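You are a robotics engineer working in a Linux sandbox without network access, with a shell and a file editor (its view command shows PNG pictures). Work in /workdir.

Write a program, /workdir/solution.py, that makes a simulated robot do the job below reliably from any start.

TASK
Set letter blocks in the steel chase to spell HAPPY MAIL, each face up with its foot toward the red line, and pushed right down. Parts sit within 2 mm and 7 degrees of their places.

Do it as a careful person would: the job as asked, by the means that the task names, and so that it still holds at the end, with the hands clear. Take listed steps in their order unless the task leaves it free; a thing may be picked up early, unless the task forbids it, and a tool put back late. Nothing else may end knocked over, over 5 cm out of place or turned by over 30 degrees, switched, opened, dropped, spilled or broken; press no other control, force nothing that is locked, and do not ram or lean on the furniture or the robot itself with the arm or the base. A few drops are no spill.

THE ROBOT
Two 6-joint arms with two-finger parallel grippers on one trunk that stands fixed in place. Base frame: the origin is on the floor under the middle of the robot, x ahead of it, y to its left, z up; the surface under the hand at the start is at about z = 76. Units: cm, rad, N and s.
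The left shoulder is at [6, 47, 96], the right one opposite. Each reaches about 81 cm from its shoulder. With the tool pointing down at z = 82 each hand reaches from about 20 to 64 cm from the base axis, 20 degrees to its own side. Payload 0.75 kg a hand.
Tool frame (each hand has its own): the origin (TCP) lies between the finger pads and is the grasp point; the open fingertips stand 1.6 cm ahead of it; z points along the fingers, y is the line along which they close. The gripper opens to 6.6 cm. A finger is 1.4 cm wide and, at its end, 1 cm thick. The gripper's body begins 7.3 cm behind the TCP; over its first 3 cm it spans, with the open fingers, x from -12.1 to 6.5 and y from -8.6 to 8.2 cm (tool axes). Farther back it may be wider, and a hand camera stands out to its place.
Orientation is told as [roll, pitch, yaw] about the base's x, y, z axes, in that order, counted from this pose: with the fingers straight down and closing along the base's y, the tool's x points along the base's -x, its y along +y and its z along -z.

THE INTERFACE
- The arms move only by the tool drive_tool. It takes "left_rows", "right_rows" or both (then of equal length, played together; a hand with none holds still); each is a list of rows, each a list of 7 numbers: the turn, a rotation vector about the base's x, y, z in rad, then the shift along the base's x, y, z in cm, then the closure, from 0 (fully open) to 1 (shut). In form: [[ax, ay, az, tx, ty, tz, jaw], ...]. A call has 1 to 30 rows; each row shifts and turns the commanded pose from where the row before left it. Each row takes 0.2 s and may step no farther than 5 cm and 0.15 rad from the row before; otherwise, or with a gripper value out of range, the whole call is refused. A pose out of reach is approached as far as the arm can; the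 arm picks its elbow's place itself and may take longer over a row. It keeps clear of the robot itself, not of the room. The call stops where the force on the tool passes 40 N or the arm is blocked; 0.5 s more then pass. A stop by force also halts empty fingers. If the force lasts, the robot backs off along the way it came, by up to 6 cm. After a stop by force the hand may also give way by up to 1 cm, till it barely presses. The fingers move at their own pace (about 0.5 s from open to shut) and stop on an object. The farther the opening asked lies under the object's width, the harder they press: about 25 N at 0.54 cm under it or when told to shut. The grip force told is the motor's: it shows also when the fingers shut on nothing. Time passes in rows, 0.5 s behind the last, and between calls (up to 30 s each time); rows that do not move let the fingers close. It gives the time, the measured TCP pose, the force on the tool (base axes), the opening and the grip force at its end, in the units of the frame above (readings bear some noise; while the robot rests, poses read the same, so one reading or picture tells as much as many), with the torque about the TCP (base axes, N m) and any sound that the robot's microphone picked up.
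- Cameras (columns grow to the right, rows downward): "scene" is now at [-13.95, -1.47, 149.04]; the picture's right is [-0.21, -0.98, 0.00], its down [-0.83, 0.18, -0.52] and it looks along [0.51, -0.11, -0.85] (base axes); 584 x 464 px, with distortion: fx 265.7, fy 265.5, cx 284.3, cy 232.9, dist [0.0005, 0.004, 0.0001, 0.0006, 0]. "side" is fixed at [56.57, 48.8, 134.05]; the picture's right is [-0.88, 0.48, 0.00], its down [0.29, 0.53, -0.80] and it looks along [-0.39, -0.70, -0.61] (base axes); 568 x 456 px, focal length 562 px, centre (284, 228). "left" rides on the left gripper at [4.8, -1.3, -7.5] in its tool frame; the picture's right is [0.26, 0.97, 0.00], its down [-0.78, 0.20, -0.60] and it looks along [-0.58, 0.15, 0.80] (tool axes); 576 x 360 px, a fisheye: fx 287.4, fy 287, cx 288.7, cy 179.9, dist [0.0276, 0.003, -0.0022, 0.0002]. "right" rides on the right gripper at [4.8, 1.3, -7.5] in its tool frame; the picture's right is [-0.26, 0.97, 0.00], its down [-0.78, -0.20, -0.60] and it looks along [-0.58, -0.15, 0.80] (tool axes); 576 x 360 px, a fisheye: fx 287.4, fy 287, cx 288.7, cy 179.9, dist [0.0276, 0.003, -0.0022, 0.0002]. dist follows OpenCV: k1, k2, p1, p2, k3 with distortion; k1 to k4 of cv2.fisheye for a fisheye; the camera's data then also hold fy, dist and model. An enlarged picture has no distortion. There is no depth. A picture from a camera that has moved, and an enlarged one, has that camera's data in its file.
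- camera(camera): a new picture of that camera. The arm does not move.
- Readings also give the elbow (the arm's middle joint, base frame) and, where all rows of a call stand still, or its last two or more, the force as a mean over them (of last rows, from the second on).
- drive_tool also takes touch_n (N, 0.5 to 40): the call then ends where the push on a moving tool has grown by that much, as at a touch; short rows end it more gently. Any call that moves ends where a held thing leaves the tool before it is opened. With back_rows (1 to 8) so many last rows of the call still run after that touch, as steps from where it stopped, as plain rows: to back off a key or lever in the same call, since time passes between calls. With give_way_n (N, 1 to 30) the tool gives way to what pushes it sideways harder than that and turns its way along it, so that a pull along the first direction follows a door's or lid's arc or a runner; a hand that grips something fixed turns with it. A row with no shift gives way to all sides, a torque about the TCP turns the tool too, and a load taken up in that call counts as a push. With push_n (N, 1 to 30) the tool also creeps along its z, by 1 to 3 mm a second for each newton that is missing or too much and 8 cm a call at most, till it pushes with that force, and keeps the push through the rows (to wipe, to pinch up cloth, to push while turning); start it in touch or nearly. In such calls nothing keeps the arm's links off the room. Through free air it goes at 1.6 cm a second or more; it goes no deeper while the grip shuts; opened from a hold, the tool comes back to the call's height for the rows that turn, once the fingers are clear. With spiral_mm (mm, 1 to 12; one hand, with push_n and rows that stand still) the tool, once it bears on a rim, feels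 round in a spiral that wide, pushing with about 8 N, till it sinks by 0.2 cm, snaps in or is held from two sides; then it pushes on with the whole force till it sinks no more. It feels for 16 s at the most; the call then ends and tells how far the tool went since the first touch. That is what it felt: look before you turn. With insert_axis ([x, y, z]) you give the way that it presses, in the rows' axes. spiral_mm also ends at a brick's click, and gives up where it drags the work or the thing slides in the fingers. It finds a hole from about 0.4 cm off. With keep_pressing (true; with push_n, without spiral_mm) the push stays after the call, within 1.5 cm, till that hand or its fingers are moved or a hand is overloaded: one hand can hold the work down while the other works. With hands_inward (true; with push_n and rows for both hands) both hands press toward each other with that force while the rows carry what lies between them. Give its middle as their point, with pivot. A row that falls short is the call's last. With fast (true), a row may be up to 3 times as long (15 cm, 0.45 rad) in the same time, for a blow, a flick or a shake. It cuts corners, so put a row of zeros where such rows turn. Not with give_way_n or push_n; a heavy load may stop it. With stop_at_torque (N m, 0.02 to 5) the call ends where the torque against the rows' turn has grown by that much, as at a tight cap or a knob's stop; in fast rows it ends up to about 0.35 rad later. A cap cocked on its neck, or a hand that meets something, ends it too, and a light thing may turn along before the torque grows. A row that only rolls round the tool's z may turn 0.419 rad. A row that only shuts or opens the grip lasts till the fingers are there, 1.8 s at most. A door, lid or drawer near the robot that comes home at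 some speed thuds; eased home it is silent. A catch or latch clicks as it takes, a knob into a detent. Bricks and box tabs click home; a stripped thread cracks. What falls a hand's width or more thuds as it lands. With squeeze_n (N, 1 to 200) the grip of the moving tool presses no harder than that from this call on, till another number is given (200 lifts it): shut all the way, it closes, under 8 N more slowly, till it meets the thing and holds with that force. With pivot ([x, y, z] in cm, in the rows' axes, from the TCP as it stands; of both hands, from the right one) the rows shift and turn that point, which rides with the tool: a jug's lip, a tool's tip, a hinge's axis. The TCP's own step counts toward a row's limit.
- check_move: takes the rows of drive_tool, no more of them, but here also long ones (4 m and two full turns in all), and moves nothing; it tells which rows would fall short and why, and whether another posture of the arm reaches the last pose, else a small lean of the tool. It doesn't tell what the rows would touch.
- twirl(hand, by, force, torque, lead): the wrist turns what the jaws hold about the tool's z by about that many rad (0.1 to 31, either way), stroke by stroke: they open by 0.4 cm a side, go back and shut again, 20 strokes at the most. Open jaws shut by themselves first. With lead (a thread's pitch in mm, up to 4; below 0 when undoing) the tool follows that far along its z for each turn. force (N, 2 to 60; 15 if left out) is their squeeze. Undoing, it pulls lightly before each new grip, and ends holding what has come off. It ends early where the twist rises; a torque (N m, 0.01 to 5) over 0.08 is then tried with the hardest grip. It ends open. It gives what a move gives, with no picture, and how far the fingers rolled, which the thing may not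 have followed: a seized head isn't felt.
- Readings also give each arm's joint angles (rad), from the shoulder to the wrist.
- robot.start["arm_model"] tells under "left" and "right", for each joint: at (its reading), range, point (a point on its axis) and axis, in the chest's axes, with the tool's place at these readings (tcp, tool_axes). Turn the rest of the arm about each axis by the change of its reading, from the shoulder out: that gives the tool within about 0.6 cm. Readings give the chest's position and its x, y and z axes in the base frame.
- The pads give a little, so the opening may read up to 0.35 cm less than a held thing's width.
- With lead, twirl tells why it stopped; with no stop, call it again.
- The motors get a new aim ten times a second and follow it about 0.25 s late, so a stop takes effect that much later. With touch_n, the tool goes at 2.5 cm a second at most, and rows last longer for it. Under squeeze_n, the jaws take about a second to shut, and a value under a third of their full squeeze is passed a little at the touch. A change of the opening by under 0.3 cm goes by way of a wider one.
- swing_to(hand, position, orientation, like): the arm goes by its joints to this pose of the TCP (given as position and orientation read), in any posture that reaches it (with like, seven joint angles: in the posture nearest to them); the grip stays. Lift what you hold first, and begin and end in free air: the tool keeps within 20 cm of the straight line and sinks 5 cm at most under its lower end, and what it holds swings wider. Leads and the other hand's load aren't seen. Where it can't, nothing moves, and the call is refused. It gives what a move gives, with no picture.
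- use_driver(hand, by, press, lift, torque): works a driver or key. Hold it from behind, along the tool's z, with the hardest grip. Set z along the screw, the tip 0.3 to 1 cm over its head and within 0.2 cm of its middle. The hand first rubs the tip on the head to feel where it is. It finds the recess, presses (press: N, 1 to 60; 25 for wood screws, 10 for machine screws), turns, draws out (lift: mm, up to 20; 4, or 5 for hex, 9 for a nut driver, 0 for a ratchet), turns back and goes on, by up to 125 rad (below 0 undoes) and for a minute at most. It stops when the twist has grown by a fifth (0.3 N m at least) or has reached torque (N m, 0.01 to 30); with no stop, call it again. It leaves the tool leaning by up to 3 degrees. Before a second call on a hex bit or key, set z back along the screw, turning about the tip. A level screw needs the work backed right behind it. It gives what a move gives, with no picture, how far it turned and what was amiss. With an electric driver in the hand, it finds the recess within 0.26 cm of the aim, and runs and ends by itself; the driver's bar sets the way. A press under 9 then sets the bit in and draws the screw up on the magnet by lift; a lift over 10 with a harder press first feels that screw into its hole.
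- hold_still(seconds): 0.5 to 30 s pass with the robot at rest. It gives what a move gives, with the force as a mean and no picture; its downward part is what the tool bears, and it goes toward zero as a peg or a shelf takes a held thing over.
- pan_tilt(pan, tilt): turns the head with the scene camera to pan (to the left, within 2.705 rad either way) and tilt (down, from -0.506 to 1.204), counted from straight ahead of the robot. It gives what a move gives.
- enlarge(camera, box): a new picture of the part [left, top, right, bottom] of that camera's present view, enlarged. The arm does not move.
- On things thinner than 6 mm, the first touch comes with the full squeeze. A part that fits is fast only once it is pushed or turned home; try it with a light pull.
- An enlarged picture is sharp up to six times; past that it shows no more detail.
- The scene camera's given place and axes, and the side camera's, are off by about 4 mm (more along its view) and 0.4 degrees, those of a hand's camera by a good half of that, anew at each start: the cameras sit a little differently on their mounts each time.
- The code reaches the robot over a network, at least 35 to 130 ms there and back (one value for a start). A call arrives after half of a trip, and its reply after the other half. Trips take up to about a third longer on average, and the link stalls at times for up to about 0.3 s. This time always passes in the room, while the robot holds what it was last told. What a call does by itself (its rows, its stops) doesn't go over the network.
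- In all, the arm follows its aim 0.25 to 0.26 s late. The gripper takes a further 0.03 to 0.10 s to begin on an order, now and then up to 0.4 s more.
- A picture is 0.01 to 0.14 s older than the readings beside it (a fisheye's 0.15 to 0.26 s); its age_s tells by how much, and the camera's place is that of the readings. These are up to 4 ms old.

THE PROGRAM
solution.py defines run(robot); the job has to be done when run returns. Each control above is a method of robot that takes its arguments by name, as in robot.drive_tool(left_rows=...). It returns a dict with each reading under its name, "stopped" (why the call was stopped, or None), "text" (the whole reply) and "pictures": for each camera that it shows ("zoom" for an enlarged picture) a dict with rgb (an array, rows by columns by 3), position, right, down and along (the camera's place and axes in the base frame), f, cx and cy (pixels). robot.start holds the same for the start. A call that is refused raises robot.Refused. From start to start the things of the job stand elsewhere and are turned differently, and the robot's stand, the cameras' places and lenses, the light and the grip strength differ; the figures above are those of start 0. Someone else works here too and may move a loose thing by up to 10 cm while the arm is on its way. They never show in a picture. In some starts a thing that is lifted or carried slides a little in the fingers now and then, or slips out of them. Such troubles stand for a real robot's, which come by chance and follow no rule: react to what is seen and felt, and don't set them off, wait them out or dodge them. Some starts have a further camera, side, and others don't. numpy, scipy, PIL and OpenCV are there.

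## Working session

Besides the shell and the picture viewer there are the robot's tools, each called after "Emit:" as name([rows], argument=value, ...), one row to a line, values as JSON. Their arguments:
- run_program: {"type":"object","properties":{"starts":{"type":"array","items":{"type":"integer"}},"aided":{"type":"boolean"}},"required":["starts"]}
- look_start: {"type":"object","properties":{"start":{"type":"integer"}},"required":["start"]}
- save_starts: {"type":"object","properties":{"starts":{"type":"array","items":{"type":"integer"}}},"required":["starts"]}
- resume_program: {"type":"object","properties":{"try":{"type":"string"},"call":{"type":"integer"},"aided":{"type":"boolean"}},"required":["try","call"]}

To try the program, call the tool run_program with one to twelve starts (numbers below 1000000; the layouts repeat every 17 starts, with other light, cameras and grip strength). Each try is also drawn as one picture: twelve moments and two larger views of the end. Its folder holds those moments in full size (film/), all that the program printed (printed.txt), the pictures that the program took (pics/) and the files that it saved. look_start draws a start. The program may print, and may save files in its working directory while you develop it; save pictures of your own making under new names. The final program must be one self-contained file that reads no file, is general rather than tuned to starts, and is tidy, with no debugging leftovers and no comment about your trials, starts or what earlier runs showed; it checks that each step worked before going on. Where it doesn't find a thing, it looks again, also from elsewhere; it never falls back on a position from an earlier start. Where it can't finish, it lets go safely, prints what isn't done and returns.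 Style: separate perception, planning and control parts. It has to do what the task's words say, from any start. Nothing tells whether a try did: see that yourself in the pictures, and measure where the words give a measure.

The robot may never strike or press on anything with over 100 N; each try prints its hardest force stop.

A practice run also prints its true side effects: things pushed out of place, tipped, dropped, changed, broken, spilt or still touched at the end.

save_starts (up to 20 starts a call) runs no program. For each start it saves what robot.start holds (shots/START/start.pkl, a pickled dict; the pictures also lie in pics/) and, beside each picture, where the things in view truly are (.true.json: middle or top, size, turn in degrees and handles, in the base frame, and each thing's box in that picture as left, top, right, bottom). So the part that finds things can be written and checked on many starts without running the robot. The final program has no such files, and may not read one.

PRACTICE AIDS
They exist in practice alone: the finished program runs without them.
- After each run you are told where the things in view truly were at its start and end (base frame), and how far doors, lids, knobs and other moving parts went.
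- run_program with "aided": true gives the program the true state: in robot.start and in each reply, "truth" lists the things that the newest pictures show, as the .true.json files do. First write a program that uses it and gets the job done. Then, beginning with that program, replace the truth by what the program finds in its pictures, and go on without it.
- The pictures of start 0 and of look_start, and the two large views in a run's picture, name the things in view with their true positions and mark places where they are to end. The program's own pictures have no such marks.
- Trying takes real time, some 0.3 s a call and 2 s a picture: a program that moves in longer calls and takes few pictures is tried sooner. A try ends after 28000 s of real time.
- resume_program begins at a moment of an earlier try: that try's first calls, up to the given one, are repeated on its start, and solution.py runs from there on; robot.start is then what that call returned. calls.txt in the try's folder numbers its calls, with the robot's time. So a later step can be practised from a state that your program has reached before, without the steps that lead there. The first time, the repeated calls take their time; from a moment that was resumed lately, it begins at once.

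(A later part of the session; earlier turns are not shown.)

```bash
cd /workdir && cat src/a_geometry.py src/b_things.py src/c_vision.py
```

```text
"""Sets letter blocks into the steel chase so that they spell HAPPY MAIL.

Lengths are in cm and angles in rad. A pose is a 4 x 4 matrix.
"""
import itertools
from collections import Counter
from dataclasses import dataclass, field, replace

import cv2
import numpy as np
from scipy.ndimage import gaussian_filter, map_coordinates
from scipy.spatial import ConvexHull
from scipy.spatial.transform import Rotation

# ======================================================================
# Geometry
# ======================================================================

X, Y, Z = np.eye(3)
FINGERS_DOWN = np.diag([-1.0, 1.0, -1.0, 1.0])


def frame(shift=(0, 0, 0), turn=(0, 0, 0)):
    pose = np.eye(4)
    pose[:3, :3] = cv2.Rodrigues(np.array(turn, float))[0]
    pose[:3, 3] = shift
    return pose


def inverse(pose):
    result = np.eye(4)
    result[:3, :3] = pose[:3, :3].T
    result[:3, 3] = -pose[:3, 3] @ pose[:3, :3]
    return result


def carry(pose, points):
    return np.asarray(points, float) @ pose[:3, :3].T + pose[:3, 3]


def turn_of(matrix):
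    return Rotation.from_matrix(matrix[:3, :3]).as_rotvec()


def nudged(pose, step):
    """The pose shifted by step[:3] and turned by step[3:], in its own axes."""
    return pose @ frame(step[:3], step[3:])


def step_to(pose, other):
    """The step with which nudged() takes the pose to the other."""
    change = inverse(pose) @ other
    return np.r_[change[:3, 3], turn_of(change)]


def raised(pose, height):
    return frame(height * Z) @ pose


def apart(pose, other):
    """The level distance between two poses."""
    return np.linalg.norm((pose - other)[:2, 3])


def heading(pose):
    return np.arctan2(pose[1, 0], pose[0, 0])


def tilt(pose):
    """The angle between the pose's z and the upright."""
    return np.arccos(np.clip(pose[2, 2], -1, 1))


def lean_of(tool):
    """How far a tool pose is turned from straight down about the line along which the fingers close."""
    return np.arctan2(tool[2, 0], -tool[2, 2])


def wrap(angle):
    return (angle + np.pi) % (2 * np.pi) - np.pi


def unit(vectors):
    return vectors / np.maximum(np.linalg.norm(vectors, axis=-1, keepdims=True), 1e-9)


def box_corners(xs, ys, zs):
    return np.array(list(itertools.product(xs, ys, zs)), float)


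def tool_reading(reply, side):
    turn = Rotation.from_euler("xyz", reply[side + "_orientation"]).as_rotvec()
    return frame(reply[side + "_position"], turn) @ FINGERS_DOWN


class Chain:
    """Kinematics of an arm: waist, shoulder, elbow and a roll-pitch-roll wrist."""

    JOINTS = [0, 1, 3, 4, 5, 6]

    def __init__(self, start, side):
        model = start["arm_model"][side]
        points = np.array(model["point"])[self.JOINTS]
        angles = np.array(model["at"])[self.JOINTS]
        self.limits = np.array(model["range"])[self.JOINTS]
        self.shoulder = start["chest position"] + points[1] @ np.array(start["chest axes"])
        upper = points[2] - points[1]
        self.upper = np.linalg.norm(upper)
        self.crank = np.arctan2(upper[:2] @ unit((points[4] - points[1])[:2]), upper[2]) - angles[1]
        self.mirror = np.sign(model["axis"][0][2])
        self.fore = np.linalg.norm(points[4] - points[2])
        self.hand = np.linalg.norm(model["tcp"] - points[4])

    def as_told(self, q):
        """The joint angles as the robot counts them."""
        return np.insert(q * [self.mirror, 1, 1, self.mirror, 1, self.mirror], 2, 0)

    def reach(self, q):
        """Level distances from the shoulder to the elbow and to the wrist."""
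        elbow = self.upper * np.sin(q[1] + self.crank)
        return elbow, elbow + self.fore * np.sin(q[1] + q[2])

    def pose(self, q):
        out = self.reach(q)[1]
        up = self.upper * np.cos(q[1] + self.crank) + self.fore * np.cos(q[1] + q[2])
        wrist = self.shoulder + [out * np.cos(q[0]), out * np.sin(q[0]), up]
        return (frame(wrist, q[0] * Z) @ frame(turn=(q[1] + q[2]) * Y) @ frame(turn=q[3] * Z)
                @ frame(turn=q[4] * Y) @ frame(self.hand * Z, q[5] * Z))

    def stretch(self, pose):
        """Distance from the shoulder to the wrist, as a share of the greatest."""
        return np.linalg.norm(carry(pose, -self.hand * Z) - self.shoulder) / (self.upper + self.fore)

    def solve(self, pose):
        """Joint angles for a pose, elbow up; beyond reach the arm is straight."""
        arm = carry(pose, -self.hand * Z) - self.shoulder
        waist = np.arctan2(arm[1], arm[0])
        cosine = (arm @ arm - self.upper ** 2 - self.fore ** 2) / (2 * self.upper * self.fore)
        bend = np.arccos(np.clip(cosine, -1, 1))
        upper = (np.arctan2(np.hypot(arm[0], arm[1]), arm[2])
                 - np.arctan2(self.fore * np.sin(bend), self.upper + self.fore * np.cos(bend)))
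        w = (frame(turn=waist * Z) @ frame(turn=(upper + bend) * Y)).T @ pose
        return np.array([waist, upper - self.crank, bend + self.crank, np.arctan2(w[1, 2], w[0, 2]),
                         np.arccos(np.clip(w[2, 2], -1, 1)), np.arctan2(w[2, 1], -w[2, 0])])


# ======================================================================
# The things of the job
# ======================================================================

TEXT, BLANK = "HAPPY MAIL", "a toppled block"
TABLE_Z = 76.0
WORK_AREA = (20.0, 60.0, -44.0, 36.0)

# A block's frame lies in the middle of its letter's face, y toward the letter's head.
BLOCK_HALF, BLOCK_HEIGHT, BLOCK_ROUNDING, RELIEF = 1.0, 2.33, 0.08, 0.125
BLOCK_CORNERS = box_corners((-BLOCK_HALF, BLOCK_HALF), (-BLOCK_HALF, BLOCK_HALF), (0, -BLOCK_HEIGHT))
BLOCK_CENTRE = -BLOCK_HEIGHT / 2 * Z

# The chase's frame lies in the middle of its top, x along the text, y away from the red line.
CHASE_HALF, CHASE_HEIGHT, PITCH = (13.75, 2.885), 1.43, 2.45
POCKET_Y, POCKET_DEPTH, POCKET_HALF, CHAMFER = 0.59, 0.9, 1.04, 0.1
POCKET_X = {slot: (slot - 4.5) * PITCH for slot, letter in enumerate(TEXT) if letter != " "}
LINE_Y, LINE_HALF = -1.197, (12.41, 0.067)

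TRAY_HALF, TRAY_FLOOR, TRAY_RIM = (20.5, 6.75), 0.4, 1.1

# Outlines of the raised letters as x y pairs in 0.01 cm; a hole follows after a bar.
LETTER_OUTLINES = {
    "A": "-11 79 11 79 80 -79 46 -79 27 -36 -27 -36 -46 -79 -80 -79 | 0 29 13 -6 -13 -6",
    "E": "-48 79 48 79 48 49 -15 49 -15 15 45 15 45 -14 -15 -14 -15 -49 48 -49 48 -78 -48 -78",
    "H": "-68 79 -35 79 -35 15 35 15 35 79 68 79 68 -79 35 -79 35 -15 -35 -15 -35 -79 -68 -79",
    "I": "-16.5 79 16.5 79 16.5 -79 -16.5 -79",
    "L": "-49.5 79 -17 79 -17 -48.5 49.5 -48.5 49.5 -79 -49.5 -79",
    "M": "-74 -79 -74 79 -46 79 0 23 46 79 74 79 74 -79 41 -79 41 22 4 -22 -4 -22 -41 22 -41 -79",
    "O": "81 0 75 31 57 57 31 74 0 80 -31 74 -57 57 -75 31 -81 0 -75 -31 -57 -57 -31 -74 0 -80 31 -74 57 -57 75 -31"
         " | 49 0 42 24 24 42 0 49 -24 42 -42 24 -49 0 -42 -24 -24 -42 0 -49 24 -42 42 -24",
    "P": "-52 79 0 79 20 77 33 71 44 60 50 47 52 32 49 16 43 4 30 -8 16 -14 -19 -15 -19 -79 -52 -79"
         " | -19 51 3 51 15 45 19 33 15 21 3 15 -19 15",
    "R": "-65 79 -20 80 -5 78 10 72 22 62 29 47 31 26 26 10 14 -4 64 -78 25 -78 -17 -14 -32 -14 -32 -78 -65 -78"
         " | -32 50 -14 50 -3 44 0 32 -4 20 -14 14 -32 14",
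    "S": "6 78 -13 76 -30 70 -40 59 -46 38 -40 10 -26 -3 5 -22 14 -35 8 -47 -10 -49 -28 -40 -46 -20 -46 -61 -34 -71"
         " -12 -78 12 -76 27 -70 37 -60 44 -38 37 -8 21 7 -9 27 -15 39 -5 49 12 47 39 27 39 65 21 75",
    "T": "-67 79 67 79 67 48 16 48 16 -79 -16 -79 -16 48 -67 48",
    "Y": "-76 79 -37 79 0 32 37 79 76 79 16 1 16 -79 -16 -79 -16 1",
}

# The straight-sided letters of the words EMBOSSING CHASE on the chase's margin, and where each begins.
PRINT_OUTLINES = {
    "A": "0 0 23 64 38 64 61 0 48 0 42 16 19 16 13 0 | 22 26 30.5 52 39 26",
    "E": "0 0 0 64 50 64 50 54 13 54 13 37 47 37 47 27 13 27 13 10 52 10 52 0",
    "H": "0 0 0 64 13 64 13 38 41 38 41 64 54 64 54 0 41 0 41 27 13 27 13 0",
    "I": "0 0 0 64 13 64 13 0",
    "M": "0 0 0 64 18 64 32 18 46 64 64 64 64 0 52 0 52 48 37 0 27 0 12 48 12 0",
    "N": "0 0 0 64 15 64 42 17 42 64 54 64 54 0 39 0 12 47 12 0",
}
PRINT_Y = -2.43
PRINT_X = [("E", -4.52), ("M", -3.905), ("I", -0.55), ("N", -0.28), ("H", 2.005), ("A", 2.635), ("E", 3.935)]

# A finger in the tool's axes, y counted outward from its inner face.
FULL_OPENING, FINGERTIP = 6.6, np.array([0.35, 0, 1.64])
FINGER_EDGES = [((0.65, 0.0, 1.64), (0.0, 0.0, 1.64)),
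                ((-0.25, 0.02, 1.36), (-2.18, 0.55, -4.0)),
                ((1.47, 1.54, -1.5), (0.9, 0.37, 1.29))]
FINGER_BLADE = [(0.85, 0, 1.64), (-0.15, 0, 1.64), (0.85, 0.26, 1.6), (-0.15, 0.26, 1.6),
                (2.0, 2.6, -4.1), (2.1, 0.5, -3.9), (-2.2, 0.55, -4.0), (-2.2, 2.6, -4.0)]
FINGER_KNUCKLE = [(x, y, z) for y in (0.6, 1.7, 2.8)
                  for x, z in ((2.1, -3.8), (2.8, -4.4), (3.05, -4.9), (2.8, -5.8), (-1.0, -7.0), (-2.2, -4.0))]


def seat(slot):
    """The pose, in the chase's frame, of a block pushed right down."""
    return frame((POCKET_X[slot], POCKET_Y, BLOCK_HEIGHT - POCKET_DEPTH))


def stand(place, quarter):
    """The pose, in the chase's frame, of a block that stands on the margin in front of a place of the text."""
    return frame(((place - 4.5) * PITCH, -1.85, BLOCK_HEIGHT), quarter * np.pi / 2 * Z)


def standing(pose):
    """The pose that a block falls into from standing tipped on an edge."""
    corners = carry(pose, BLOCK_CORNERS)
    edge = corners[np.argsort(corners[:, 2])[:2]].mean(0)
    return frame(edge, tilt(pose) * unit(np.cross(pose[:3, 2], Z))) @ frame(-edge) @ pose


def lying(pose):
    """The pose of a block that lies where one stands at the given pose, with its face where that has its foot."""
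    return pose @ frame((BLOCK_HALF - BLOCK_HEIGHT) * Z, np.pi / 2 * X) @ frame(-BLOCK_CENTRE)


@dataclass(eq=False)
class Block:
    """A block; a toppled one is a BLANK that stands in its place, and the side with its face counts as the foot."""
    letter: str
    pose: np.ndarray
    foot_known: bool = True

    def __post_init__(self):
        self.first_pose = self.pose

    @classmethod
    def as_seen(cls, letter, pose):
        """A block known by its top alone, which for some leaves the foot open."""
        return cls(letter, pose, foot_known=letter not in ("H", "I", BLANK))

    @property
    def upright(self):
        return tilt(self.pose) < 0.2


# ======================================================================
# Perception: fitting known shapes to pictures
# ======================================================================

# The change of colour across an edge, from its left to its right.
DARK_TO_LIGHT = np.array([0.5, 0.4, 0.1])
INK_TO_WOOD = np.array([0.9, 0.1, -0.5])
WOOD_TO_STEEL = np.array([-0.8, 0.0, 0.8])
RED_TO_GREY = np.array([-0.5, 0.6, 0.3])
ANY_CHANGE = np.zeros(3)


def sample(image, pixels):
    flat = pixels.reshape(-1, pixels.shape[-2], 2).astype(np.float32)
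    values = cv2.remap(image, flat, None, cv2.INTER_LINEAR, borderMode=cv2.BORDER_CONSTANT)
    return values.reshape(pixels.shape[:-1] + image.shape[2:])


def redness(rgb):
    red, green, blue = np.moveaxis(rgb, -1, 0)
    return np.maximum(red - 2 * green + blue, 0) / (red + green + blue + 20)


def warmth(rgb):
    return (rgb[..., 0] - rgb[..., 2]) / (rgb.sum(-1) + 20)


def brightness(rgb):
    return np.log(rgb @ DARK_TO_LIGHT.astype(np.float32) + 10)


def grid(xs, ys):
    return np.stack([*np.meshgrid(xs, ys), np.zeros((len(ys), len(xs)))], -1)


def rectangle(x, y, half_x, half_y):
    return np.array([(-1, -1), (1, -1), (1, 1), (-1, 1)]) * [half_x, half_y] + [x, y]


def along_lines(lines, spacing, margin=0.0):
    """Evenly spaced points on (start, end) lines, and the lines' directions there."""
    points, tangents = [], []
    for start, end in np.array(lines, float):
        length = np.linalg.norm(end - start)
        count = max(1, round((length - 2 * margin) / spacing))
        ways = margin + (np.arange(count) + 0.5) / count * (length - 2 * margin)
        points.append(start + np.outer(ways / length, end - start))
        tangents.append(np.tile((end - start) / length, (count, 1)))
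    return np.vstack(points), np.vstack(tangents)


def along_outlines(loops, spacing, margin=0.0):
    loops = [np.c_[corners, np.zeros(len(corners))] for corners in loops]
    return along_lines([line for loop in loops for line in zip(loop, np.roll(loop, -1, 0))], spacing, margin)


def joined_edges(*groups):
    """Joins (points, tangents, colour change) groups into three arrays."""
    return (np.vstack([g[0] for g in groups]), np.vstack([g[1] for g in groups]),
            np.vstack([np.tile(g[2], (len(g[0]), 1)) for g in groups]))


class View:
    """A picture and its camera. Points are given in the camera's axes."""

    def __init__(self, picture):
        axes = np.transpose([picture["right"], picture["down"], picture["along"]])
        self.pose = frame(picture["position"], turn_of(axes))
        self.focal = np.array([picture["f"], picture.get("fy", picture["f"])])
        self.centre = np.array([picture["cx"], picture["cy"]])
        self.fisheye = picture["dist"] if picture.get("model") == "fisheye" else None
        self.rgb = picture["rgb"].astype(np.float32)
        self.clear = np.zeros(self.rgb.shape[:2], np.float32)
        self.clear[3:-3, 3:-3] = 1

    def project(self, points):
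        side, depth = points[..., :2], np.maximum(points[..., 2:], 0.05)
        if self.fisheye is None:
            return side / depth * self.focal + self.centre
        angle = np.arctan2(np.linalg.norm(side, axis=-1, keepdims=True), depth)
        radius = angle * np.polyval([*self.fisheye[::-1], 1], angle ** 2)
        return unit(side) * radius * self.focal + self.centre

    def cover(self, corners):
        """Marks what lies behind a convex body as hidden."""
        corners = ((corners[:, None] + corners) / 2).reshape(-1, 3)
        hull = cv2.convexHull(np.clip(self.project(corners), -2e4, 2e4).astype(np.int32))
        cv2.fillConvexPoly(self.clear, hull, 0)
        cv2.polylines(self.clear, [hull], True, 0, 5)

    def colours(self, points):
        """The colours at the points, and whether each is in plain sight."""
        pixels = self.project(points)
        return sample(self.rgb, pixels), sample(self.clear, pixels) > 0.99


class Lettering:
    """Dark letters on a plane, from (outline, x, y) items."""

    def __init__(self, items):
        self.loops = []
        for outline, x, y in items:
            for number, text in enumerate(outline.split("|")):
                loop = np.array(text.split(), np.float32).reshape(-1, 2) / 100
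                anticlockwise = cv2.contourArea(loop, oriented=True) > 0
                self.loops.append((loop if anticlockwise == (number == 0) else loop[::-1]) + [x, y])
        self.outline, self.tangents = along_outlines(self.loops, 0.07, 0.04)

    def ink(self, points):
        """The share of letter, from 0 to 1, at points of the plane."""
        drawing = np.zeros((1000, 1000), np.float32)
        cv2.fillPoly(drawing, [np.int32(np.round(loop * 100 + 500)) for loop in self.loops], 1)
        return sample(cv2.GaussianBlur(drawing, (0, 0), 5), points[..., :2] * 100 + 500)


class LetterShape(Lettering):
    """A letter block, of which so much of the height shows."""

    SLACK, LEAST_SCORE, RIM_CHANGE = 0.1, 1.42, ANY_CHANGE
    FACE = grid(*[np.linspace(-0.86, 0.86, 17)] * 2).reshape(-1, 3) - RELIEF / 2 * Z

    def __init__(self, letter, shown_height=np.inf):
        super().__init__([(LETTER_OUTLINES[letter], 0, 0)])
        self.shown_height = shown_height
        self.bare = 1 - self.ink(self.FACE)

    def patterns(self, eye):
        return [(warmth, self.FACE, self.bare)]

    def edges(self, eye):
        wall_seen = ((eye - self.outline) * np.cross(self.tangents, Z)).sum(1) > 0
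        letter = self.outline - RELIEF * np.outer(wall_seen, Z)
        return joined_edges((letter, self.tangents, INK_TO_WOOD), (*self.silhouette(eye), self.RIM_CHANGE))

    def silhouette(self, eye):
        """Points on the block's outline as the eye sees it, and its directions there, with the wood to the left."""
        middle = -(BLOCK_HEIGHT + RELIEF) / 2 * Z
        core = np.array([BLOCK_HALF, BLOCK_HALF, (BLOCK_HEIGHT - RELIEF) / 2]) - BLOCK_ROUNDING
        points, tangents = [], []
        for one, two in itertools.permutations([X, Y, Z, -X, -Y, -Z], 2):
            tangent, centre = np.cross(one, two), middle + (one + two) * core
            if tangent.any() and (eye - centre) @ one > 0 > (eye - centre) @ two:
                centre = centre + BLOCK_ROUNDING * unit(np.cross(tangent, eye - centre))
                points.append(centre + np.outer(np.linspace(-0.8, 0.8, 11), tangent))
                tangents.append(np.tile(tangent, (11, 1)))
        shown = np.vstack(points)[:, 2] > -self.shown_height
        return np.vstack(points)[shown], np.vstack(tangents)[shown]


class HeldShape(LetterShape):
    """A block in the fingers over the chase, where its wood stands out from the steel."""

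    LEAST_SCORE, RIM_CHANGE = 1.3, WOOD_TO_STEEL

    def patterns(self, eye):
        points, tangents = self.silhouette(eye)
        outward = unit(np.cross(tangents, eye - points))
        band = np.vstack([points + way * outward for way in (-0.25, -0.1, 0.1, 0.25)])
        return [(warmth, np.vstack([self.FACE, band]), np.r_[self.bare, np.repeat([1, 0], len(band) // 2)])]


class ChaseShape:
    """The chase with its pockets, its red line and its print."""

    SLACK, LEAST_SCORE = 0.35, 0.9

    def __init__(self):
        pockets = [rectangle(x, POCKET_Y, POCKET_HALF, POCKET_HALF) for x in POCKET_X.values()]
        self.walls, self.tangents = along_outlines(pockets, 0.15, 0.12)
        self.outward = np.cross(self.tangents, Z)
        self.line = along_outlines([rectangle(0, LINE_Y, *LINE_HALF)], 0.2)
        self.line_ends = along_lines([[(end * LINE_HALF[0], LINE_Y - end * 0.03, 0),
                                       (end * LINE_HALF[0], LINE_Y + end * 0.03, 0)] for end in (-1, 1)], 0.002)
        self.rim = along_outlines([rectangle(0, 0, *CHASE_HALF)], 0.3, 0.2)
        self.print = Lettering([(PRINT_OUTLINES[letter], x, PRINT_Y) for letter, x in PRINT_X])
        self.strip = grid(np.arange(-13.25, 13.3, 0.5), LINE_Y + np.array([-0.4, 0, 0.4])).reshape(-1, 3)

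    @staticmethod
    def inset(points):
        """How far points lie inside the nearest pocket."""
        along = np.abs(points[..., :1] - list(POCKET_X.values())).min(-1)
        return POCKET_HALF - np.maximum(along, np.abs(points[..., 1] - POCKET_Y))

    def hollow(self, points):
        """The share of pocket, from 0 to 1, at points of the top."""
        return np.clip(0.5 + self.inset(points) / 0.4, 0, 1)

    @staticmethod
    def red(points):
        return np.exp(-((points[..., 1] - LINE_Y) / 0.2) ** 2) * (np.abs(points[..., 0]) < LINE_HALF[0])

    def patterns(self, eye):
        inside, outside = (self.walls[::3] + way * self.outward[::3] for way in (-0.2, 0.18))
        signs = np.repeat([-1.0, 1.0], len(inside))
        return [(brightness, np.vstack([inside - 0.1 * Z, outside]), signs),
                (redness, self.strip, self.red(self.strip))]

    def edges(self, eye):
        slant = ((eye - self.walls) * self.outward).sum(1) / eye[2]
        mouths, floors = self.walls + CHAMFER * self.outward, self.walls - POCKET_DEPTH * Z
        brinks = np.where((slant[:, None] > 0) & (slant[:, None] < 1), self.walls - CHAMFER * Z, mouths)
        floor_seen = (slant < -0.05) & (self.inset(floors + (eye - floors) * POCKET_DEPTH / eye[2]) > 0.04)
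        rim, along_rim = self.rim
        foot_seen = ((eye - rim) * np.cross(along_rim, Z)).sum(1) > 0.1 * eye[2]
        return joined_edges((brinks, self.tangents, DARK_TO_LIGHT),
                            (rim[foot_seen] - CHASE_HEIGHT * Z, along_rim[foot_seen], ANY_CHANGE),
                            (floors[floor_seen], self.tangents[floor_seen], -DARK_TO_LIGHT),
                            (self.print.outline, self.print.tangents, DARK_TO_LIGHT),
                            (*self.line, RED_TO_GREY), (*self.line_ends, RED_TO_GREY), (*self.rim, ANY_CHANGE))


class FingersShape:
    """The two fingers at an opening, in the tool's frame."""

    def __init__(self, opening):
        self.opening = opening
        points, tangents = along_lines(FINGER_EDGES, 0.15)
        self.points = np.vstack([self.placed(points, side) for side in (-1, 1)])
        self.tangents = np.vstack([tangents * [side, 1, side] for side in (-1, 1)])

    def placed(self, points, side):
        return (np.array(points) + self.opening / 2 * Y) * [1, side, 1]

    def bodies(self):
        return [self.placed(part, side) for part in (FINGER_BLADE, FINGER_KNUCKLE) for side in (-1, 1)]

    def edges(self, eye):
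        return joined_edges((self.points, self.tangents, DARK_TO_LIGHT))

    def patterns(self, eye):
        across = 0.15 * unit(np.cross(self.tangents, eye - self.points))
        signs = np.repeat([1.0, -1.0], len(across))
        return [(brightness, np.vstack([self.points + across, self.points - across]), signs)]


LETTERS = {letter: LetterShape(letter) for letter in LETTER_OUTLINES}
CHASE = ChaseShape()


def correlation(seen, expected, weights):
    """Weighted correlation along the last axis; low where little is in sight."""
    total = weights.sum(-1, keepdims=True) + 1e-6
    seen = seen - (seen * weights).sum(-1, keepdims=True) / total
    expected = expected - (expected * weights).sum(-1, keepdims=True) / total
    norm = np.sqrt((weights * seen ** 2).sum(-1) * (weights * expected ** 2).sum(-1)) + 1e-6
    return (weights * seen * expected).sum(-1) / norm * np.minimum(total[..., 0] / 40, 1)


def search(view, patterns, prior, spread, draws=1500):
    """The pose, drawn from around the prior, at which the patterns match best, and that match."""
    rng = np.random.default_rng(0)
    values, vectors = np.linalg.eigh(spread)
    root = vectors * np.sqrt(np.maximum(values, 0))
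    pixels_per_cm = view.focal[0] / np.linalg.norm(prior[:3, 3])
    best = np.zeros((1, 6))
    for width, blur in ((1.0, 0.14), (0.4, 0.11), (0.16, 0.08), (0.06, 0.06)):
        tried = np.repeat(best, draws // len(best), 0)
        tried = np.vstack([best, tried + width * rng.normal(size=tried.shape)])
        steps = tried @ root.T
        turns = (prior[:3, :3] @ Rotation.from_rotvec(steps[:, 3:]).as_matrix()).astype(np.float32)
        origins = carry(prior, steps[:, None, :3]).astype(np.float32)
        match = 0
        for feature, points, expected in patterns:
            image = gaussian_filter(feature(view.rgb), blur * pixels_per_cm)
            pixels = view.project(points.astype(np.float32) @ turns.transpose(0, 2, 1) + origins)
            match = match + correlation(sample(image, pixels), expected, sample(view.clear, pixels)) / len(patterns)
        order = np.argsort(0.002 * (tried ** 2).sum(1) - match)
        best, draws = tried[order[:max(2, int(30 * width))]], min(draws, 900)
    return nudged(prior, root @ best[0]), float(match[order[0]])


def find_edges(view, pixels, along, changes, radius):
    """The clearest edges near each pixel: how far to its right they lie, and how well they show (0 to 1)."""
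    offsets = np.arange(-radius - 1, radius + 1.1, 0.25)
    lines = pixels[:, None] + offsets[:, None] * along[:, None, ::-1] * [-1, 1]
    smooth = cv2.GaussianBlur(view.rgb, (0, 0), 0.6)
    profile = sum(sample(smooth, lines + shift * along[:, None]) for shift in (-2, -1, 0, 1, 2)) / 5
    slope = profile[:, 6:] - profile[:, :-6]
    unsigned = np.linalg.norm(slope, axis=-1) * 0.6 + np.abs(slope[..., 0] - slope[..., 2])
    response = np.where(changes.any(1)[:, None], (slope * changes[:, None]).sum(-1), unsigned)
    strength = np.maximum(response[:, 1:-1] - 2, 0) * (sample(view.clear, lines[:, 4:-4]) > 0.99)
    strength *= (response[:, 1:-1] >= response[:, :-2]) & (response[:, 1:-1] > response[:, 2:])
    peaks = np.argsort(-strength, 1)[:, :2 + int(radius / 4)]
    strength = np.take_along_axis(strength, peaks, 1)
    return offsets[4:-4][peaks], strength / (strength + 10)


@dataclass
class Sighting:
    """A thing's pose in the camera's axes and how firmly the picture fixes it.

    The support is the share of its edges of known colours that were found; the likeness
    tells how well all its edges show.
    """
    pose: np.ndarray
    information: np.ndarray
    support: float = 0.0
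    likeness: float = 0.0


def fit(view, shape, prior, spread, pose, slack=0.15):
    """Lays the shape's edges on the picture's, from many first guesses within about the slack of the pose."""
    rng = np.random.default_rng(0)
    stiffness = np.linalg.inv(spread + 1e-7 * np.eye(6))
    distance = min(np.linalg.norm(pose[:3, 3]), 14.0)
    for radius, tries in ((max(4, round(slack * view.focal[0] / distance)), 80), (3, 8), (2, 1)):
        points, tangents, changes = shape.edges(inverse(pose)[:3, 3])
        pixels = view.project(carry(pose, points))
        shown = sample(view.clear, pixels) > 0.99
        if shown.sum() < 12:
            return Sighting(pose, np.zeros((6, 6)))
        points, tangents, changes, pixels = points[shown], tangents[shown], changes[shown], pixels[shown]
        along = unit(view.project(carry(pose, points + 0.01 * tangents)) - pixels)
        offsets, quality = find_edges(view, pixels, along, changes, radius)
        moved = np.stack([view.project(carry(nudged(pose, 1e-4 * axis), points)) - pixels for axis in np.eye(6)], 1)
        slopes = (moved * along[:, None, ::-1] * [-1, 1]).sum(-1) / 1e-4
        leeway = np.linalg.inv(stiffness + slopes.T @ slopes / len(slopes) / (0.35 * radius) ** 2)
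        steps = rng.normal(size=(tries, 6)) @ np.linalg.cholesky(leeway).T
        steps[0] = 0
        off_prior = step_to(prior, pose)
        for blur in np.geomspace(min(2.5, radius / 2), 0.7, 10):
            matches = quality * np.exp(-0.5 * ((offsets - (steps @ slopes.T)[..., None]) / blur) ** 2)
            totals = matches.sum(-1) + 0.25
            information = (slopes.T * (1 - 0.25 / totals)[:, None]) @ slopes / (2 * blur ** 2)
            pulls = ((matches * offsets).sum(-1) / totals) @ slopes / (2 * blur ** 2) - stiffness @ off_prior
            steps = np.linalg.solve(information + stiffness, pulls[..., None])[..., 0]
        best = np.argmax(np.log(totals).sum(1) - ((steps + off_prior) @ stiffness * (steps + off_prior)).sum(1))
        pose = nudged(pose, steps[best])
    likeness = matches[best].sum(-1)
    found = likeness[changes.any(1)] > 0.1
    return Sighting(pose, information[best], found.sum() / max(len(found), 25), likeness.mean())


def recognise(view, shape, prior, spread):
    """A sighting of the shape near the prior, or None where it doesn't show."""
    wide = np.trace(spread[:3, :3]) > 0.5
    guess, match = search(view, shape.patterns(inverse(prior)[:3, 3]), prior, spread, 4000 if wide else 900)
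    sighting = fit(view, shape, prior, spread, guess, shape.SLACK)
    return sighting if match + sighting.support > shape.LEAST_SCORE else None


def trace(view, shape, prior, spread, quarters):
    """The pose of a block near the prior, tipped any way and turned by one of the quarters; None if not clear."""
    sightings = []
    for tip, quarter in itertools.product([np.zeros(3), X, -X, Y, -Y], quarters):
        pose = prior @ frame(BLOCK_CENTRE, 0.5 * tip) @ frame(-BLOCK_CENTRE, quarter * np.pi / 2 * Z)
        for _ in range(2):
            guess, match = search(view, shape.patterns(inverse(pose)[:3, 3]), pose, spread, 2500)
            sighting, pose = fit(view, shape, pose, spread, guess, shape.SLACK), guess
            near = np.linalg.norm(carry(sighting.pose - prior, BLOCK_CENTRE)) < 2.1
            if near and match + sighting.support > 1.75:
                sightings.append(sighting)
    return max(sightings, key=lambda s: s.likeness).pose if sightings else None


def variances(shift, turn, pivot=(0, 0, 0)):
    """The spread of a pose that may be shifted, and turned about a point, by about so much."""
    lever = np.eye(6)
    lever[:3, 3:] = np.cross(pivot, np.eye(3)).T
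    return lever @ np.diag(np.r_[np.broadcast_to(shift, 3), np.broadcast_to(turn, 3)] ** 2) @ lever.T
```

```bash
cd /workdir && cat src/d_survey.py src/e_handeye.py
```

```text
# ======================================================================
# Perception: the table as the head's camera shows it
# ======================================================================

@dataclass
class Scene:
    """Where the things are. Phantoms are blocks that were believed to be there and weren't found from near by."""
    chase: np.ndarray = None
    tray: np.ndarray = None
    loose: list = field(default_factory=list)
    placed: dict = field(default_factory=dict)
    phantoms: list = field(default_factory=list)

    @property
    def blocks(self):
        return self.loose + list(self.placed.values())

    @property
    def empty_slots(self):
        return [slot for slot in POCKET_X if slot not in self.placed]

    @property
    def lost_letters(self):
        """The letters that are still needed and not known to lie anywhere."""
        return list(Counter(TEXT[slot] for slot in self.empty_slots) - Counter(block.letter for block in self.loose))

    @property
    def stray_letters(self):
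        """The letters that a toppled block may bear."""
        return [letter for letter in LETTERS if letter in self.lost_letters or letter not in TEXT]

    def floor(self, points):
        """The height of the table, the tray or the chase under the points."""
        height = CHASE_HEIGHT * within(self.chase, CHASE_HALF, points)
        if self.tray is not None:
            height = height + TRAY_RIM * within(self.tray, TRAY_HALF, points)
            height = height - (TRAY_RIM - TRAY_FLOOR) * within(self.tray, np.subtract(TRAY_HALF, 0.6), points)
        return TABLE_Z + height

    def over_pocket(self, block):
        return any(apart(block.pose, self.chase @ seat(slot)) < 0.6 for slot in POCKET_X)

    def shown_height(self, pose):
        """How much shows of a block at this pose: all, or what a pocket leaves."""
        sunk = pose[2, 3] < self.chase[2, 3] + BLOCK_HEIGHT - 0.05 and within(self.chase, CHASE_HALF, pose[:3, 3])
        return BLOCK_HEIGHT - POCKET_DEPTH if sunk else np.inf

    def is_new(self, block):
        """Whether a block that was seen is neither a known one nor a phantom."""
        for other in self.blocks:
            if apart(block.pose, other.pose) < (0.5 if block.letter == BLANK != other.letter else 1.7):
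                return False
        return all(apart(block.pose, other.first_pose) > 0.8 for other in self.phantoms if other.letter == block.letter)

    def forget(self, block):
        """Counts a loose block as a phantom."""
        self.loose.remove(block)
        self.phantoms.append(block)

    def confirm(self, blank):
        """Takes a toppled block as sure, and drops what else was believed to lie in its place."""
        blank.foot_known = True
        self.loose = [b for b in self.loose if b is blank or apart(blank.pose, b.pose) > 1.7]

    def block_behind(self, eye, point):
        """The known block that the line of sight to a point meets, if any."""
        for block in self.blocks:
            heights = block.pose[2, 3] - np.linspace(0, BLOCK_HEIGHT, 12)[:, None]
            if within(block.pose, (BLOCK_HALF, BLOCK_HALF), sighted_at(eye, point, heights)).any():
                return block
        return None

    def is_gap(self, eye, block):
        """Whether what looks like an I is the dark gap between two blocks."""
        beside = {self.block_behind(eye, point) for point in carry(block.pose, [-0.6 * X, 0.6 * X])}
        return block.letter == "I" and len(beside - {None}) == 2

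    def add_letters(self, views):
        """Takes in the upright blocks that the pictures show."""
        plan = Plan(views, TABLE_Z + TRAY_FLOOR + BLOCK_HEIGHT)
        found = plan.find_letters([(self.chase @ seat(slot))[:2, 3] for slot in POCKET_X])
        for block in sorted(found, key=lambda b: b.letter == "I"):
            spot = block.pose[:3, 3]
            height = self.floor(spot) + BLOCK_HEIGHT - POCKET_DEPTH * self.over_pocket(block)
            block.pose[:3, 3] = sighted_at(plan.eye, spot, height)
            self.proofread(block)
            if self.is_new(block) and not self.is_gap(plan.eye, block):
                self.loose.append(block)

    def add_jammed(self, views):
        """Supposes a lost block to stick aslant in a pocket where wood shows that no known block accounts for."""
        plan = Plan(views, self.chase[2, 3])
        wood = warmth(plan.rgb)
        steel = np.median(plan.read(wood, carry(self.chase, CHASE.strip)))
        for slot in self.empty_slots:
            mouth = self.chase @ frame((POCKET_X[slot], POCKET_Y, 0))
            filled = np.median(plan.read(wood, carry(mouth, 0.7 * LetterShape.FACE))) > steel + 0.08
            if filled and self.block_behind(plan.eye, mouth[:3, 3]) is None:
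                guesses = [Block(letter, raised(self.chase @ seat(slot), 0.3), False) for letter in self.lost_letters]
                self.loose += [block for block in guesses if self.is_new(block)][:1]

    def add_blanks(self, views):
        """Takes in what may be toppled blocks."""
        plan = Plan(views, TABLE_Z + TRAY_FLOOR + 2 * BLOCK_HALF)
        for pose in plan.find_blanks(0.57):
            floor = self.floor(pose[:3, 3])
            pose[:3, 3] = *sighted_at(plan.eye, pose[:3, 3], floor + 2 * BLOCK_HALF)[:2], floor + BLOCK_HEIGHT
            if self.is_new(block := Block.as_seen(BLANK, pose)):
                self.loose.append(block)

    def proofread(self, seen):
        """Forgets a set block where another letter, or its own the wrong way round, is seen in its pocket."""
        for slot, block in list(self.placed.items()):
            turn = wrap(heading(seen.pose) - heading(block.pose))
            wrong = seen.letter != block.letter or abs(turn if seen.foot_known else np.sin(turn)) > 0.3
            if wrong and within(block.pose, (0.35, 0.35), seen.pose[:3, 3]):
                del self.placed[slot]

    def recall_feet(self, earlier):
        """Takes over which way round the blocks stand that haven't moved."""
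        for block, old in itertools.product(self.loose, [b for b in earlier.loose if b.foot_known]):
            turn = wrap(heading(block.pose) - heading(old.pose))
            if (not block.foot_known and block.letter == old.letter and abs(np.sin(turn)) < 0.3
                    and within(old.pose, (0.6, 0.6), block.pose[:3, 3])):
                block.pose = block.pose @ frame(turn=np.pi * (abs(turn) > 2) * Z)
                block.foot_known = True


def within(pose, half, points):
    return (np.abs(carry(inverse(pose), points)[..., :2]) < half).all(-1)


def sighted_at(eye, point, height):
    """Where the line of sight to a point passes a height."""
    return eye + (point - eye) * (height - eye[2]) / (point[2] - eye[2])


def zoom_boxes(view, count=3):
    """Overlapping parts of a picture that together cover the work area."""
    corners = box_corners(WORK_AREA[:2], WORK_AREA[2:], [TABLE_Z + BLOCK_HEIGHT])
    pixels = view.project(carry(inverse(view.pose), corners))
    (left, top), (right, bottom) = np.maximum(pixels.min(0), 0), np.minimum(pixels.max(0), view.rgb.shape[1::-1])
    width = (right - left) / (count - 0.3)
    return [[int(x), int(top), int(x + width), int(bottom)] for x in np.linspace(left, right - width, count)]


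class Plan:
    """The work area redrawn from straight above, true to scale at one height."""

    STEP = 0.08

    def __init__(self, views, height):
        self.height, self.eye = height, views[0].pose[:3, 3]
        self.origin = np.array(WORK_AREA[::2])
        points = grid(np.arange(*WORK_AREA[:2], self.STEP), np.arange(*WORK_AREA[2:], self.STEP)) + height * Z
        self.rgb, self.shown = np.full(points.shape, 100, np.float32), np.zeros(points.shape[:2], np.float32)
        for view in views:
            colours, shown = view.colours(carry(inverse(view.pose), points))
            self.rgb[shown], self.shown[shown] = colours[shown], 1

    def read(self, image, points):
        return sample(image, (points[..., :2] - self.origin) / self.STEP)

    def find_plate(self, half, drawings, near=None):
        """The pose at which (feature, drawing) pairs of a large flat thing match best, and that match."""
        if near is None:
            step, centre, reach, yaws = 0.3, np.mean(np.reshape(WORK_AREA, (2, 2)), 1), 32.0, np.arange(-180, 180, 3)
        else:
            step, centre, reach, yaws = 0.08, near[:2, 3], 1.0, np.degrees(heading(near)) + np.arange(-3, 3.1, 0.25)
        images = [gaussian_filter(feature(self.rgb), 0.7 * step / self.STEP) for feature, _ in drawings]
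        own = grid(*[step * np.arange(-round(h / step), round(h / step) + 1) for h in half])
        templates = [cv2.GaussianBlur(draw(own).astype(np.float32), (0, 0), 0.7) for _, draw in drawings]
        area = grid(*[step * np.arange(-round((h + reach) / step), round((h + reach) / step) + 1) for h in half])
        best = (None, -1)
        for yaw in np.radians(yaws):
            points = carry(frame((*centre, self.height), yaw * Z), area)
            match = np.mean([steady_match(self.read(image, points), template)
                             for image, template in zip(images, templates)], 0)
            row, column = np.unravel_index(match.argmax(), match.shape)
            if match.max() > best[1]:
                best = (frame(points[row + len(own) // 2, column + own.shape[1] // 2], yaw * Z), match.max())
        return best

    def find_chase(self):
        def bare_steel(rgb):
            return brightness(rgb) - 4 * warmth(rgb)

        pockets, line = (bare_steel, lambda points: -CHASE.hollow(points)), (redness, CHASE.red)
        rough, match = self.find_plate((CHASE_HALF[0], 1.9), [pockets, line])
        lettering = (brightness, lambda points: -CHASE.print.ink(points))
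        return self.find_plate(CHASE_HALF, [lettering, line], rough)[0] if match > 0.4 else None

    def find_tray(self):
        half, board = np.add(TRAY_HALF, 1.5), (warmth, lambda points: (np.abs(points[..., :2]) < TRAY_HALF).all(-1))
        tray, match = self.find_plate(half, [board], self.find_plate(half, [board])[0])
        return tray if match > 0.5 else None

    def ink_spots(self):
        """Places where something dark and narrow lies on wood."""
        light = gaussian_filter(self.rgb @ DARK_TO_LIGHT.astype(np.float32), 0.7)
        closed = cv2.morphologyEx(light, cv2.MORPH_CLOSE, np.ones((11, 11)))
        ink = gaussian_filter(np.maximum(1 - light / (closed + 5) - 0.25, 0), 0.5 / self.STEP)
        wood = gaussian_filter(warmth(self.rgb), 0.5 / self.STEP)
        rows, columns = np.nonzero((ink == cv2.dilate(ink, np.ones((15, 15)))) & (ink > 0.045) & (wood > 0.02))
        return np.c_[columns, rows] * self.STEP + self.origin

    def find_letters(self, likely_spots):
        """The blocks whose letters face up."""
        image, wood = gaussian_filter(brightness(self.rgb), 0.5), warmth(self.rgb)
        face = LetterShape.FACE
        drawings = np.array([shape.bare for shape in LETTERS.values()])
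        drawings = unit(drawings - drawings.mean(1, keepdims=True))
        found = []
        for spot in np.vstack([likely_spots, self.ink_spots()]):
            yaws = np.radians(np.arange(0, 360, 10))
            for shifts in (np.linspace(-0.72, 0.72, 13), np.linspace(-0.12, 0.12, 7)):
                tried = box_corners(spot[0] + shifts, spot[1] + shifts, yaws)
                points = tried @ [[1], [1j], [0]] + np.outer(np.exp(1j * tried[:, 2]), face @ [1, 1j, 0])
                seen = self.read(image, np.stack([points.real, points.imag], -1))
                match = unit(seen - seen.mean(1, keepdims=True)) @ drawings.T
                best, letter = np.unravel_index(match.argmax(), match.shape)
                spot, yaws = tried[best, :2], tried[best, 2] + np.radians(np.arange(-8, 9, 2))
            pose = frame((*spot, self.height), tried[best, 2] * Z)
            name = list(LETTERS)[letter]
            contrast = np.polyfit(LETTERS[name].bare, seen[best], 1)[0]
            bare = self.read(wood, carry(pose, face))[drawings[letter] > 0]
            if match.max() > 0.8 and contrast > 0.68 and np.median(bare) > 0.05:
                found.append((match.max(), name, pose))
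        blocks = []
        for _, name, pose in sorted(found, key=lambda item: -item[0]):
            if all(apart(pose, block.pose) > 1.7 for block in blocks):
                blocks.append(Block.as_seen(name, pose))
        return blocks

    def find_blanks(self, least_score):
        """The poses of plain wooden squares of a block's size, as toppled blocks show them, the clearest first."""
        light = brightness(self.rgb)
        detail = gaussian_filter(light, 0.8) - gaussian_filter(light, 2.0)
        slopes = np.dstack(np.gradient(detail)[::-1] * cv2.erode(self.shown, np.ones((9, 9))))
        patch, yaws = grid(*[self.STEP * np.arange(-20, 21)] * 2), np.radians(np.arange(0, 90, 6))
        scores = np.ones((len(yaws), *light.shape), np.float32)
        for (number, yaw), quarter in itertools.product(enumerate(yaws), range(4)):
            axes = frame(turn=(yaw + quarter * np.pi / 2) * Z)[:3, :2].astype(np.float32)
            out, along = np.moveaxis(patch @ axes, -1, 0)
            stroke, edge, inside = (mask / mask.sum() for mask in (
                np.exp(-(out / 0.05) ** 2) * (np.abs(along) < 0.3),
                np.exp(-((out - 1.03) / 0.1) ** 2) * (np.abs(along) < 0.8),
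                (np.abs(out) < 0.7) & (np.abs(np.abs(along) - 0.575) < 0.175)))
            lines = np.minimum(100 * np.abs(cv2.filter2D(slopes @ axes[:2, 0], -1, stroke)), 1)
            scores[number] *= np.maximum(cv2.filter2D(lines, -1, edge - 0.7 * inside), 0)
        colour = cv2.blur(self.rgb, (13, 13))
        best = scores.max(0) ** 0.25 * (warmth(colour) > 0.06) * (redness(colour) < 0.03)
        rows, columns = np.nonzero((best == cv2.dilate(best, np.ones((31, 31)))) & (best > least_score))
        return [frame((*(self.origin + self.STEP * np.array([column, row])), self.height),
                      yaws[scores[:, row, column].argmax()] * Z)
                for row, column in sorted(zip(rows, columns), key=lambda spot: -best[spot])]


def steady_match(image, template):
    """Correlation with a template at each place; low where the image is nearly even."""
    match = cv2.matchTemplate(image, template, cv2.TM_CCOEFF_NORMED)
    product = cv2.matchTemplate(image, template, cv2.TM_CCOEFF) / template.size / template.std()
    return np.where(product > 0.003, match, 0)


def read_scene(views, earlier):
    """The chase, the tray and the blocks in the head camera's pictures; None without the chase."""
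    chase = Plan(views, TABLE_Z + CHASE_HEIGHT).find_chase()
    if chase is None:
        return None
    scene = Scene(chase, Plan(views, TABLE_Z + TRAY_FLOOR).find_tray(), phantoms=earlier.phantoms)
    scene.placed = {slot: Block(TEXT[slot], chase @ seat(slot)) for slot in earlier.placed}
    scene.add_letters(views)
    scene.recall_feet(earlier)
    scene.add_jammed(views)
    if scene.lost_letters:
        scene.add_blanks(views)
    return scene


# ======================================================================
# Perception: what a hand's camera shows
# ======================================================================

# How far a block may be from where it is believed: on a level surface, in a pocket, or any way up.
STANDING_DOUBT = variances((0.15, 0.15, 0.02), (0, 0, 0.04))
SEATED_DOUBT = variances((0.1, 0.1, 0.3), 0.05)
WIDE_DOUBT = variances(0.5, 0.25, BLOCK_CENTRE)
LYING_DOUBT = variances(0.2, 0.06)
BLOCK_BIAS = variances((0.01, 0.01, 0.06), (0.02, 0.02, 0.003))


class HandEye:
    """Where a hand truly is, learnt from how known things look from it.

    The errors of the readings are six joint offsets, the sag of two joints, a shift of the
    whole arm, and a small rest that changes as the hand moves.
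    """

    REST = variances(0.1, 0.006)

    def __init__(self, chain, start, side):
        reading = tool_reading(start, side)
        self.chain = chain
        self.told_mount = inverse(View(start["pictures"][side]).pose) @ reading
        self.mount = self.told_mount
        self.reading = reading
        self.errors = np.zeros(17)
        self.spread = np.diag(np.r_[[0.035] * 6, [3e-4] * 2, [0.9, 0.9, 0.5], np.sqrt(np.diag(self.REST))] ** 2)
        self.narrow(self.slopes(reading, self.true_pose(reading)), np.linalg.inv(variances(1.2, 0.07)), 0)

    def true_pose(self, reading, errors=None):
        errors = self.errors if errors is None else errors
        q = self.chain.solve(reading)
        elbow, wrist = self.chain.reach(q)
        sag = [0, errors[6] * wrist, errors[7] * (wrist - elbow), 0, 0, 0]
        change = inverse(self.chain.pose(q)) @ self.chain.pose(q + errors[:6] + sag)
        return nudged(frame(errors[8:11]) @ reading @ change, errors[11:])

    def reading_for(self, pose, rounds=4):
        reading = pose
        for _ in range(rounds):
            reading = pose @ inverse(self.true_pose(reading)) @ reading
        return reading

    def slopes(self, reading, pose):
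        """How the pose of a thing, as seen from the hand, changes with each error."""
        seen = inverse(self.true_pose(reading)) @ pose
        return np.transpose([step_to(seen, inverse(self.true_pose(reading, self.errors + change)) @ pose) / 1e-5
                             for change in 1e-5 * np.eye(len(self.errors))])

    def narrow(self, slopes, information, other_spread):
        spread = slopes @ self.spread @ slopes.T + other_spread
        weight = np.linalg.solve(information @ spread + np.eye(6), information)
        self.spread = self.spread - self.spread @ slopes.T @ weight @ slopes @ self.spread
        self.spread = (self.spread + self.spread.T) / 2

    def loosen(self, shift):
        """Allows for the things having been measured anew."""
        self.spread[8:10, 8:10] += shift ** 2 * np.eye(2)

    def follow(self, reading):
        """Lets the rest fade with the way that the hand has gone."""
        step = step_to(self.reading, reading)
        kept = np.exp(-np.linalg.norm(step[:3]) / 15 - np.linalg.norm(step[3:]))
        fading = np.r_[np.ones(11), np.full(6, kept)]
        self.errors, self.spread = self.errors * fading, self.spread * np.outer(fading, fading)
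        self.spread[11:, 11:] += (1 - kept ** 2) * self.REST
        self.reading = reading

    def find_fingers(self, view, opening):
        """Measures how the camera sits on the hand; False where the fingers don't show well."""
        fingers, spread = FingersShape(opening), variances(0.3, 0)
        guess, _ = search(view, fingers.patterns(inverse(self.told_mount)[:3, 3]), self.told_mount, spread)
        sighting = fit(view, fingers, self.told_mount, spread, guess, 0.1)
        if sighting.support > 0.6:
            self.mount = sighting.pose
        return sighting.support > 0.6

    def in_camera(self, pose):
        return self.mount @ inverse(self.true_pose(self.reading)) @ pose

    def cover_blocks(self, view, blocks):
        for block in blocks:
            corners = carry(self.in_camera(block.pose), BLOCK_CORNERS * 1.03)
            if corners[:, 2].min() > 1:
                view.cover(corners)

    def sight(self, view, shape, pose, doubt, bias):
        """Learns from a thing believed to be within the doubt of the pose; gives its pose, or None if not seen."""
        prior, slopes = self.in_camera(pose), self.slopes(self.reading, pose)
        spread = slopes @ self.spread @ slopes.T + doubt + bias
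        sighting = recognise(view, shape, prior, spread)
        if sighting is None:
            return None
        surprise = np.linalg.solve(spread, step_to(prior, sighting.pose))
        self.errors = self.errors + self.spread @ slopes.T @ surprise
        self.narrow(slopes, sighting.information, doubt + bias)
        return nudged(pose, doubt @ surprise)

    def sight_chase(self, view, chase, blocks):
        self.cover_blocks(view, blocks)
        below = inverse(self.in_camera(chase)) @ self.mount
        bias = variances((0.01, 0.01, 0.03), (0.025, 0.008, 0.002), below[:3, 3] * [1, 1, 0])
        return self.sight(view, CHASE, chase, np.zeros((6, 6)), bias) is not None

    def sight_block(self, view, scene, block, doubt):
        """Measures a block, allowing for more than the doubt if need be; False where it doesn't show."""
        if block.letter == BLANK:
            return self.sight_blank(view, block)
        shape, prior = LetterShape(block.letter, scene.shown_height(block.pose)), self.in_camera(block.pose)
        pose = self.sight(view, shape, block.pose, doubt, BLOCK_BIAS) if tilt(block.pose) < 0.05 else None
        if pose is None:
            seen = trace(view, shape, prior, WIDE_DOUBT, range(1 if block.foot_known else 4))
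            pose = None if seen is None else block.pose @ inverse(prior) @ seen
        if pose is not None:
            block.pose = pose
        return pose is not None

    @staticmethod
    def sight_blank(view, block):
        for pose in Plan([view], block.pose[2, 3] - BLOCK_HEIGHT + 2 * BLOCK_HALF).find_blanks(0.5):
            if apart(block.pose, pose) < 1.0:
                turn = wrap(4 * (heading(pose) - heading(block.pose))) / 4
                block.pose = frame((*pose[:2, 3], block.pose[2, 3]), (heading(block.pose) + turn) * Z)
                return True
        return False

    def read_face(self, view, pose, letters):
        """The block whose face, with one of the letters any way round, shows at this pose; None if none does."""
        def match(block):
            prior = self.in_camera(block.pose)
            return search(view, LETTERS[block.letter].patterns(inverse(prior)[:3, 3]), prior, LYING_DOUBT, 600)[1]

        block = max((Block.as_seen(letter, pose @ frame(turn=quarter * np.pi / 2 * Z))
                     for letter in letters for quarter in range(4)), key=match)
        block.pose = self.sight(view, LETTERS[block.letter], block.pose, LYING_DOUBT, BLOCK_BIAS)
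        return None if block.pose is None else block

    def measure_hold(self, view, shape, hold):
        """The tool's pose in the frame of the block that it holds, or None; the block is then marked as hiding."""
        order = slice(None) if abs(hold[1, 1]) > 0.7 else [1, 0, 2]
        for slide, swing in ((0.2, 0.1), (0.5, 0.35), (0.9, 0.6)):
            spread = variances(np.array([slide, 0.06, slide])[order], np.array([0.025, swing, 0.025])[order], -0.6 * Z)
            sighting = recognise(view, shape, self.mount @ inverse(hold), spread)
            if sighting is not None:
                view.cover(carry(sighting.pose, BLOCK_CORNERS * 1.03))
                return inverse(sighting.pose) @ self.mount
        return None

    def faces_foot(self, view, block):
        """Whether the block's foot, which bears a small letter, lies where it is believed to; None if not seen."""
        pose = self.in_camera(block.pose)
        side = np.sign(inverse(pose)[1, 3])
        wall = grid(*[np.linspace(-0.65, 0.65, 27)] * 2)[..., [0, 2, 1]] + [0, side * BLOCK_HALF, -1.15]
        colours, shown = view.colours(carry(pose, wall))
        if shown.mean() < 0.9:
            return None
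        dark, light = np.percentile(colours[shown] @ DARK_TO_LIGHT, [4, 70])
        return (dark < 0.68 * light) == (side < 0)
```

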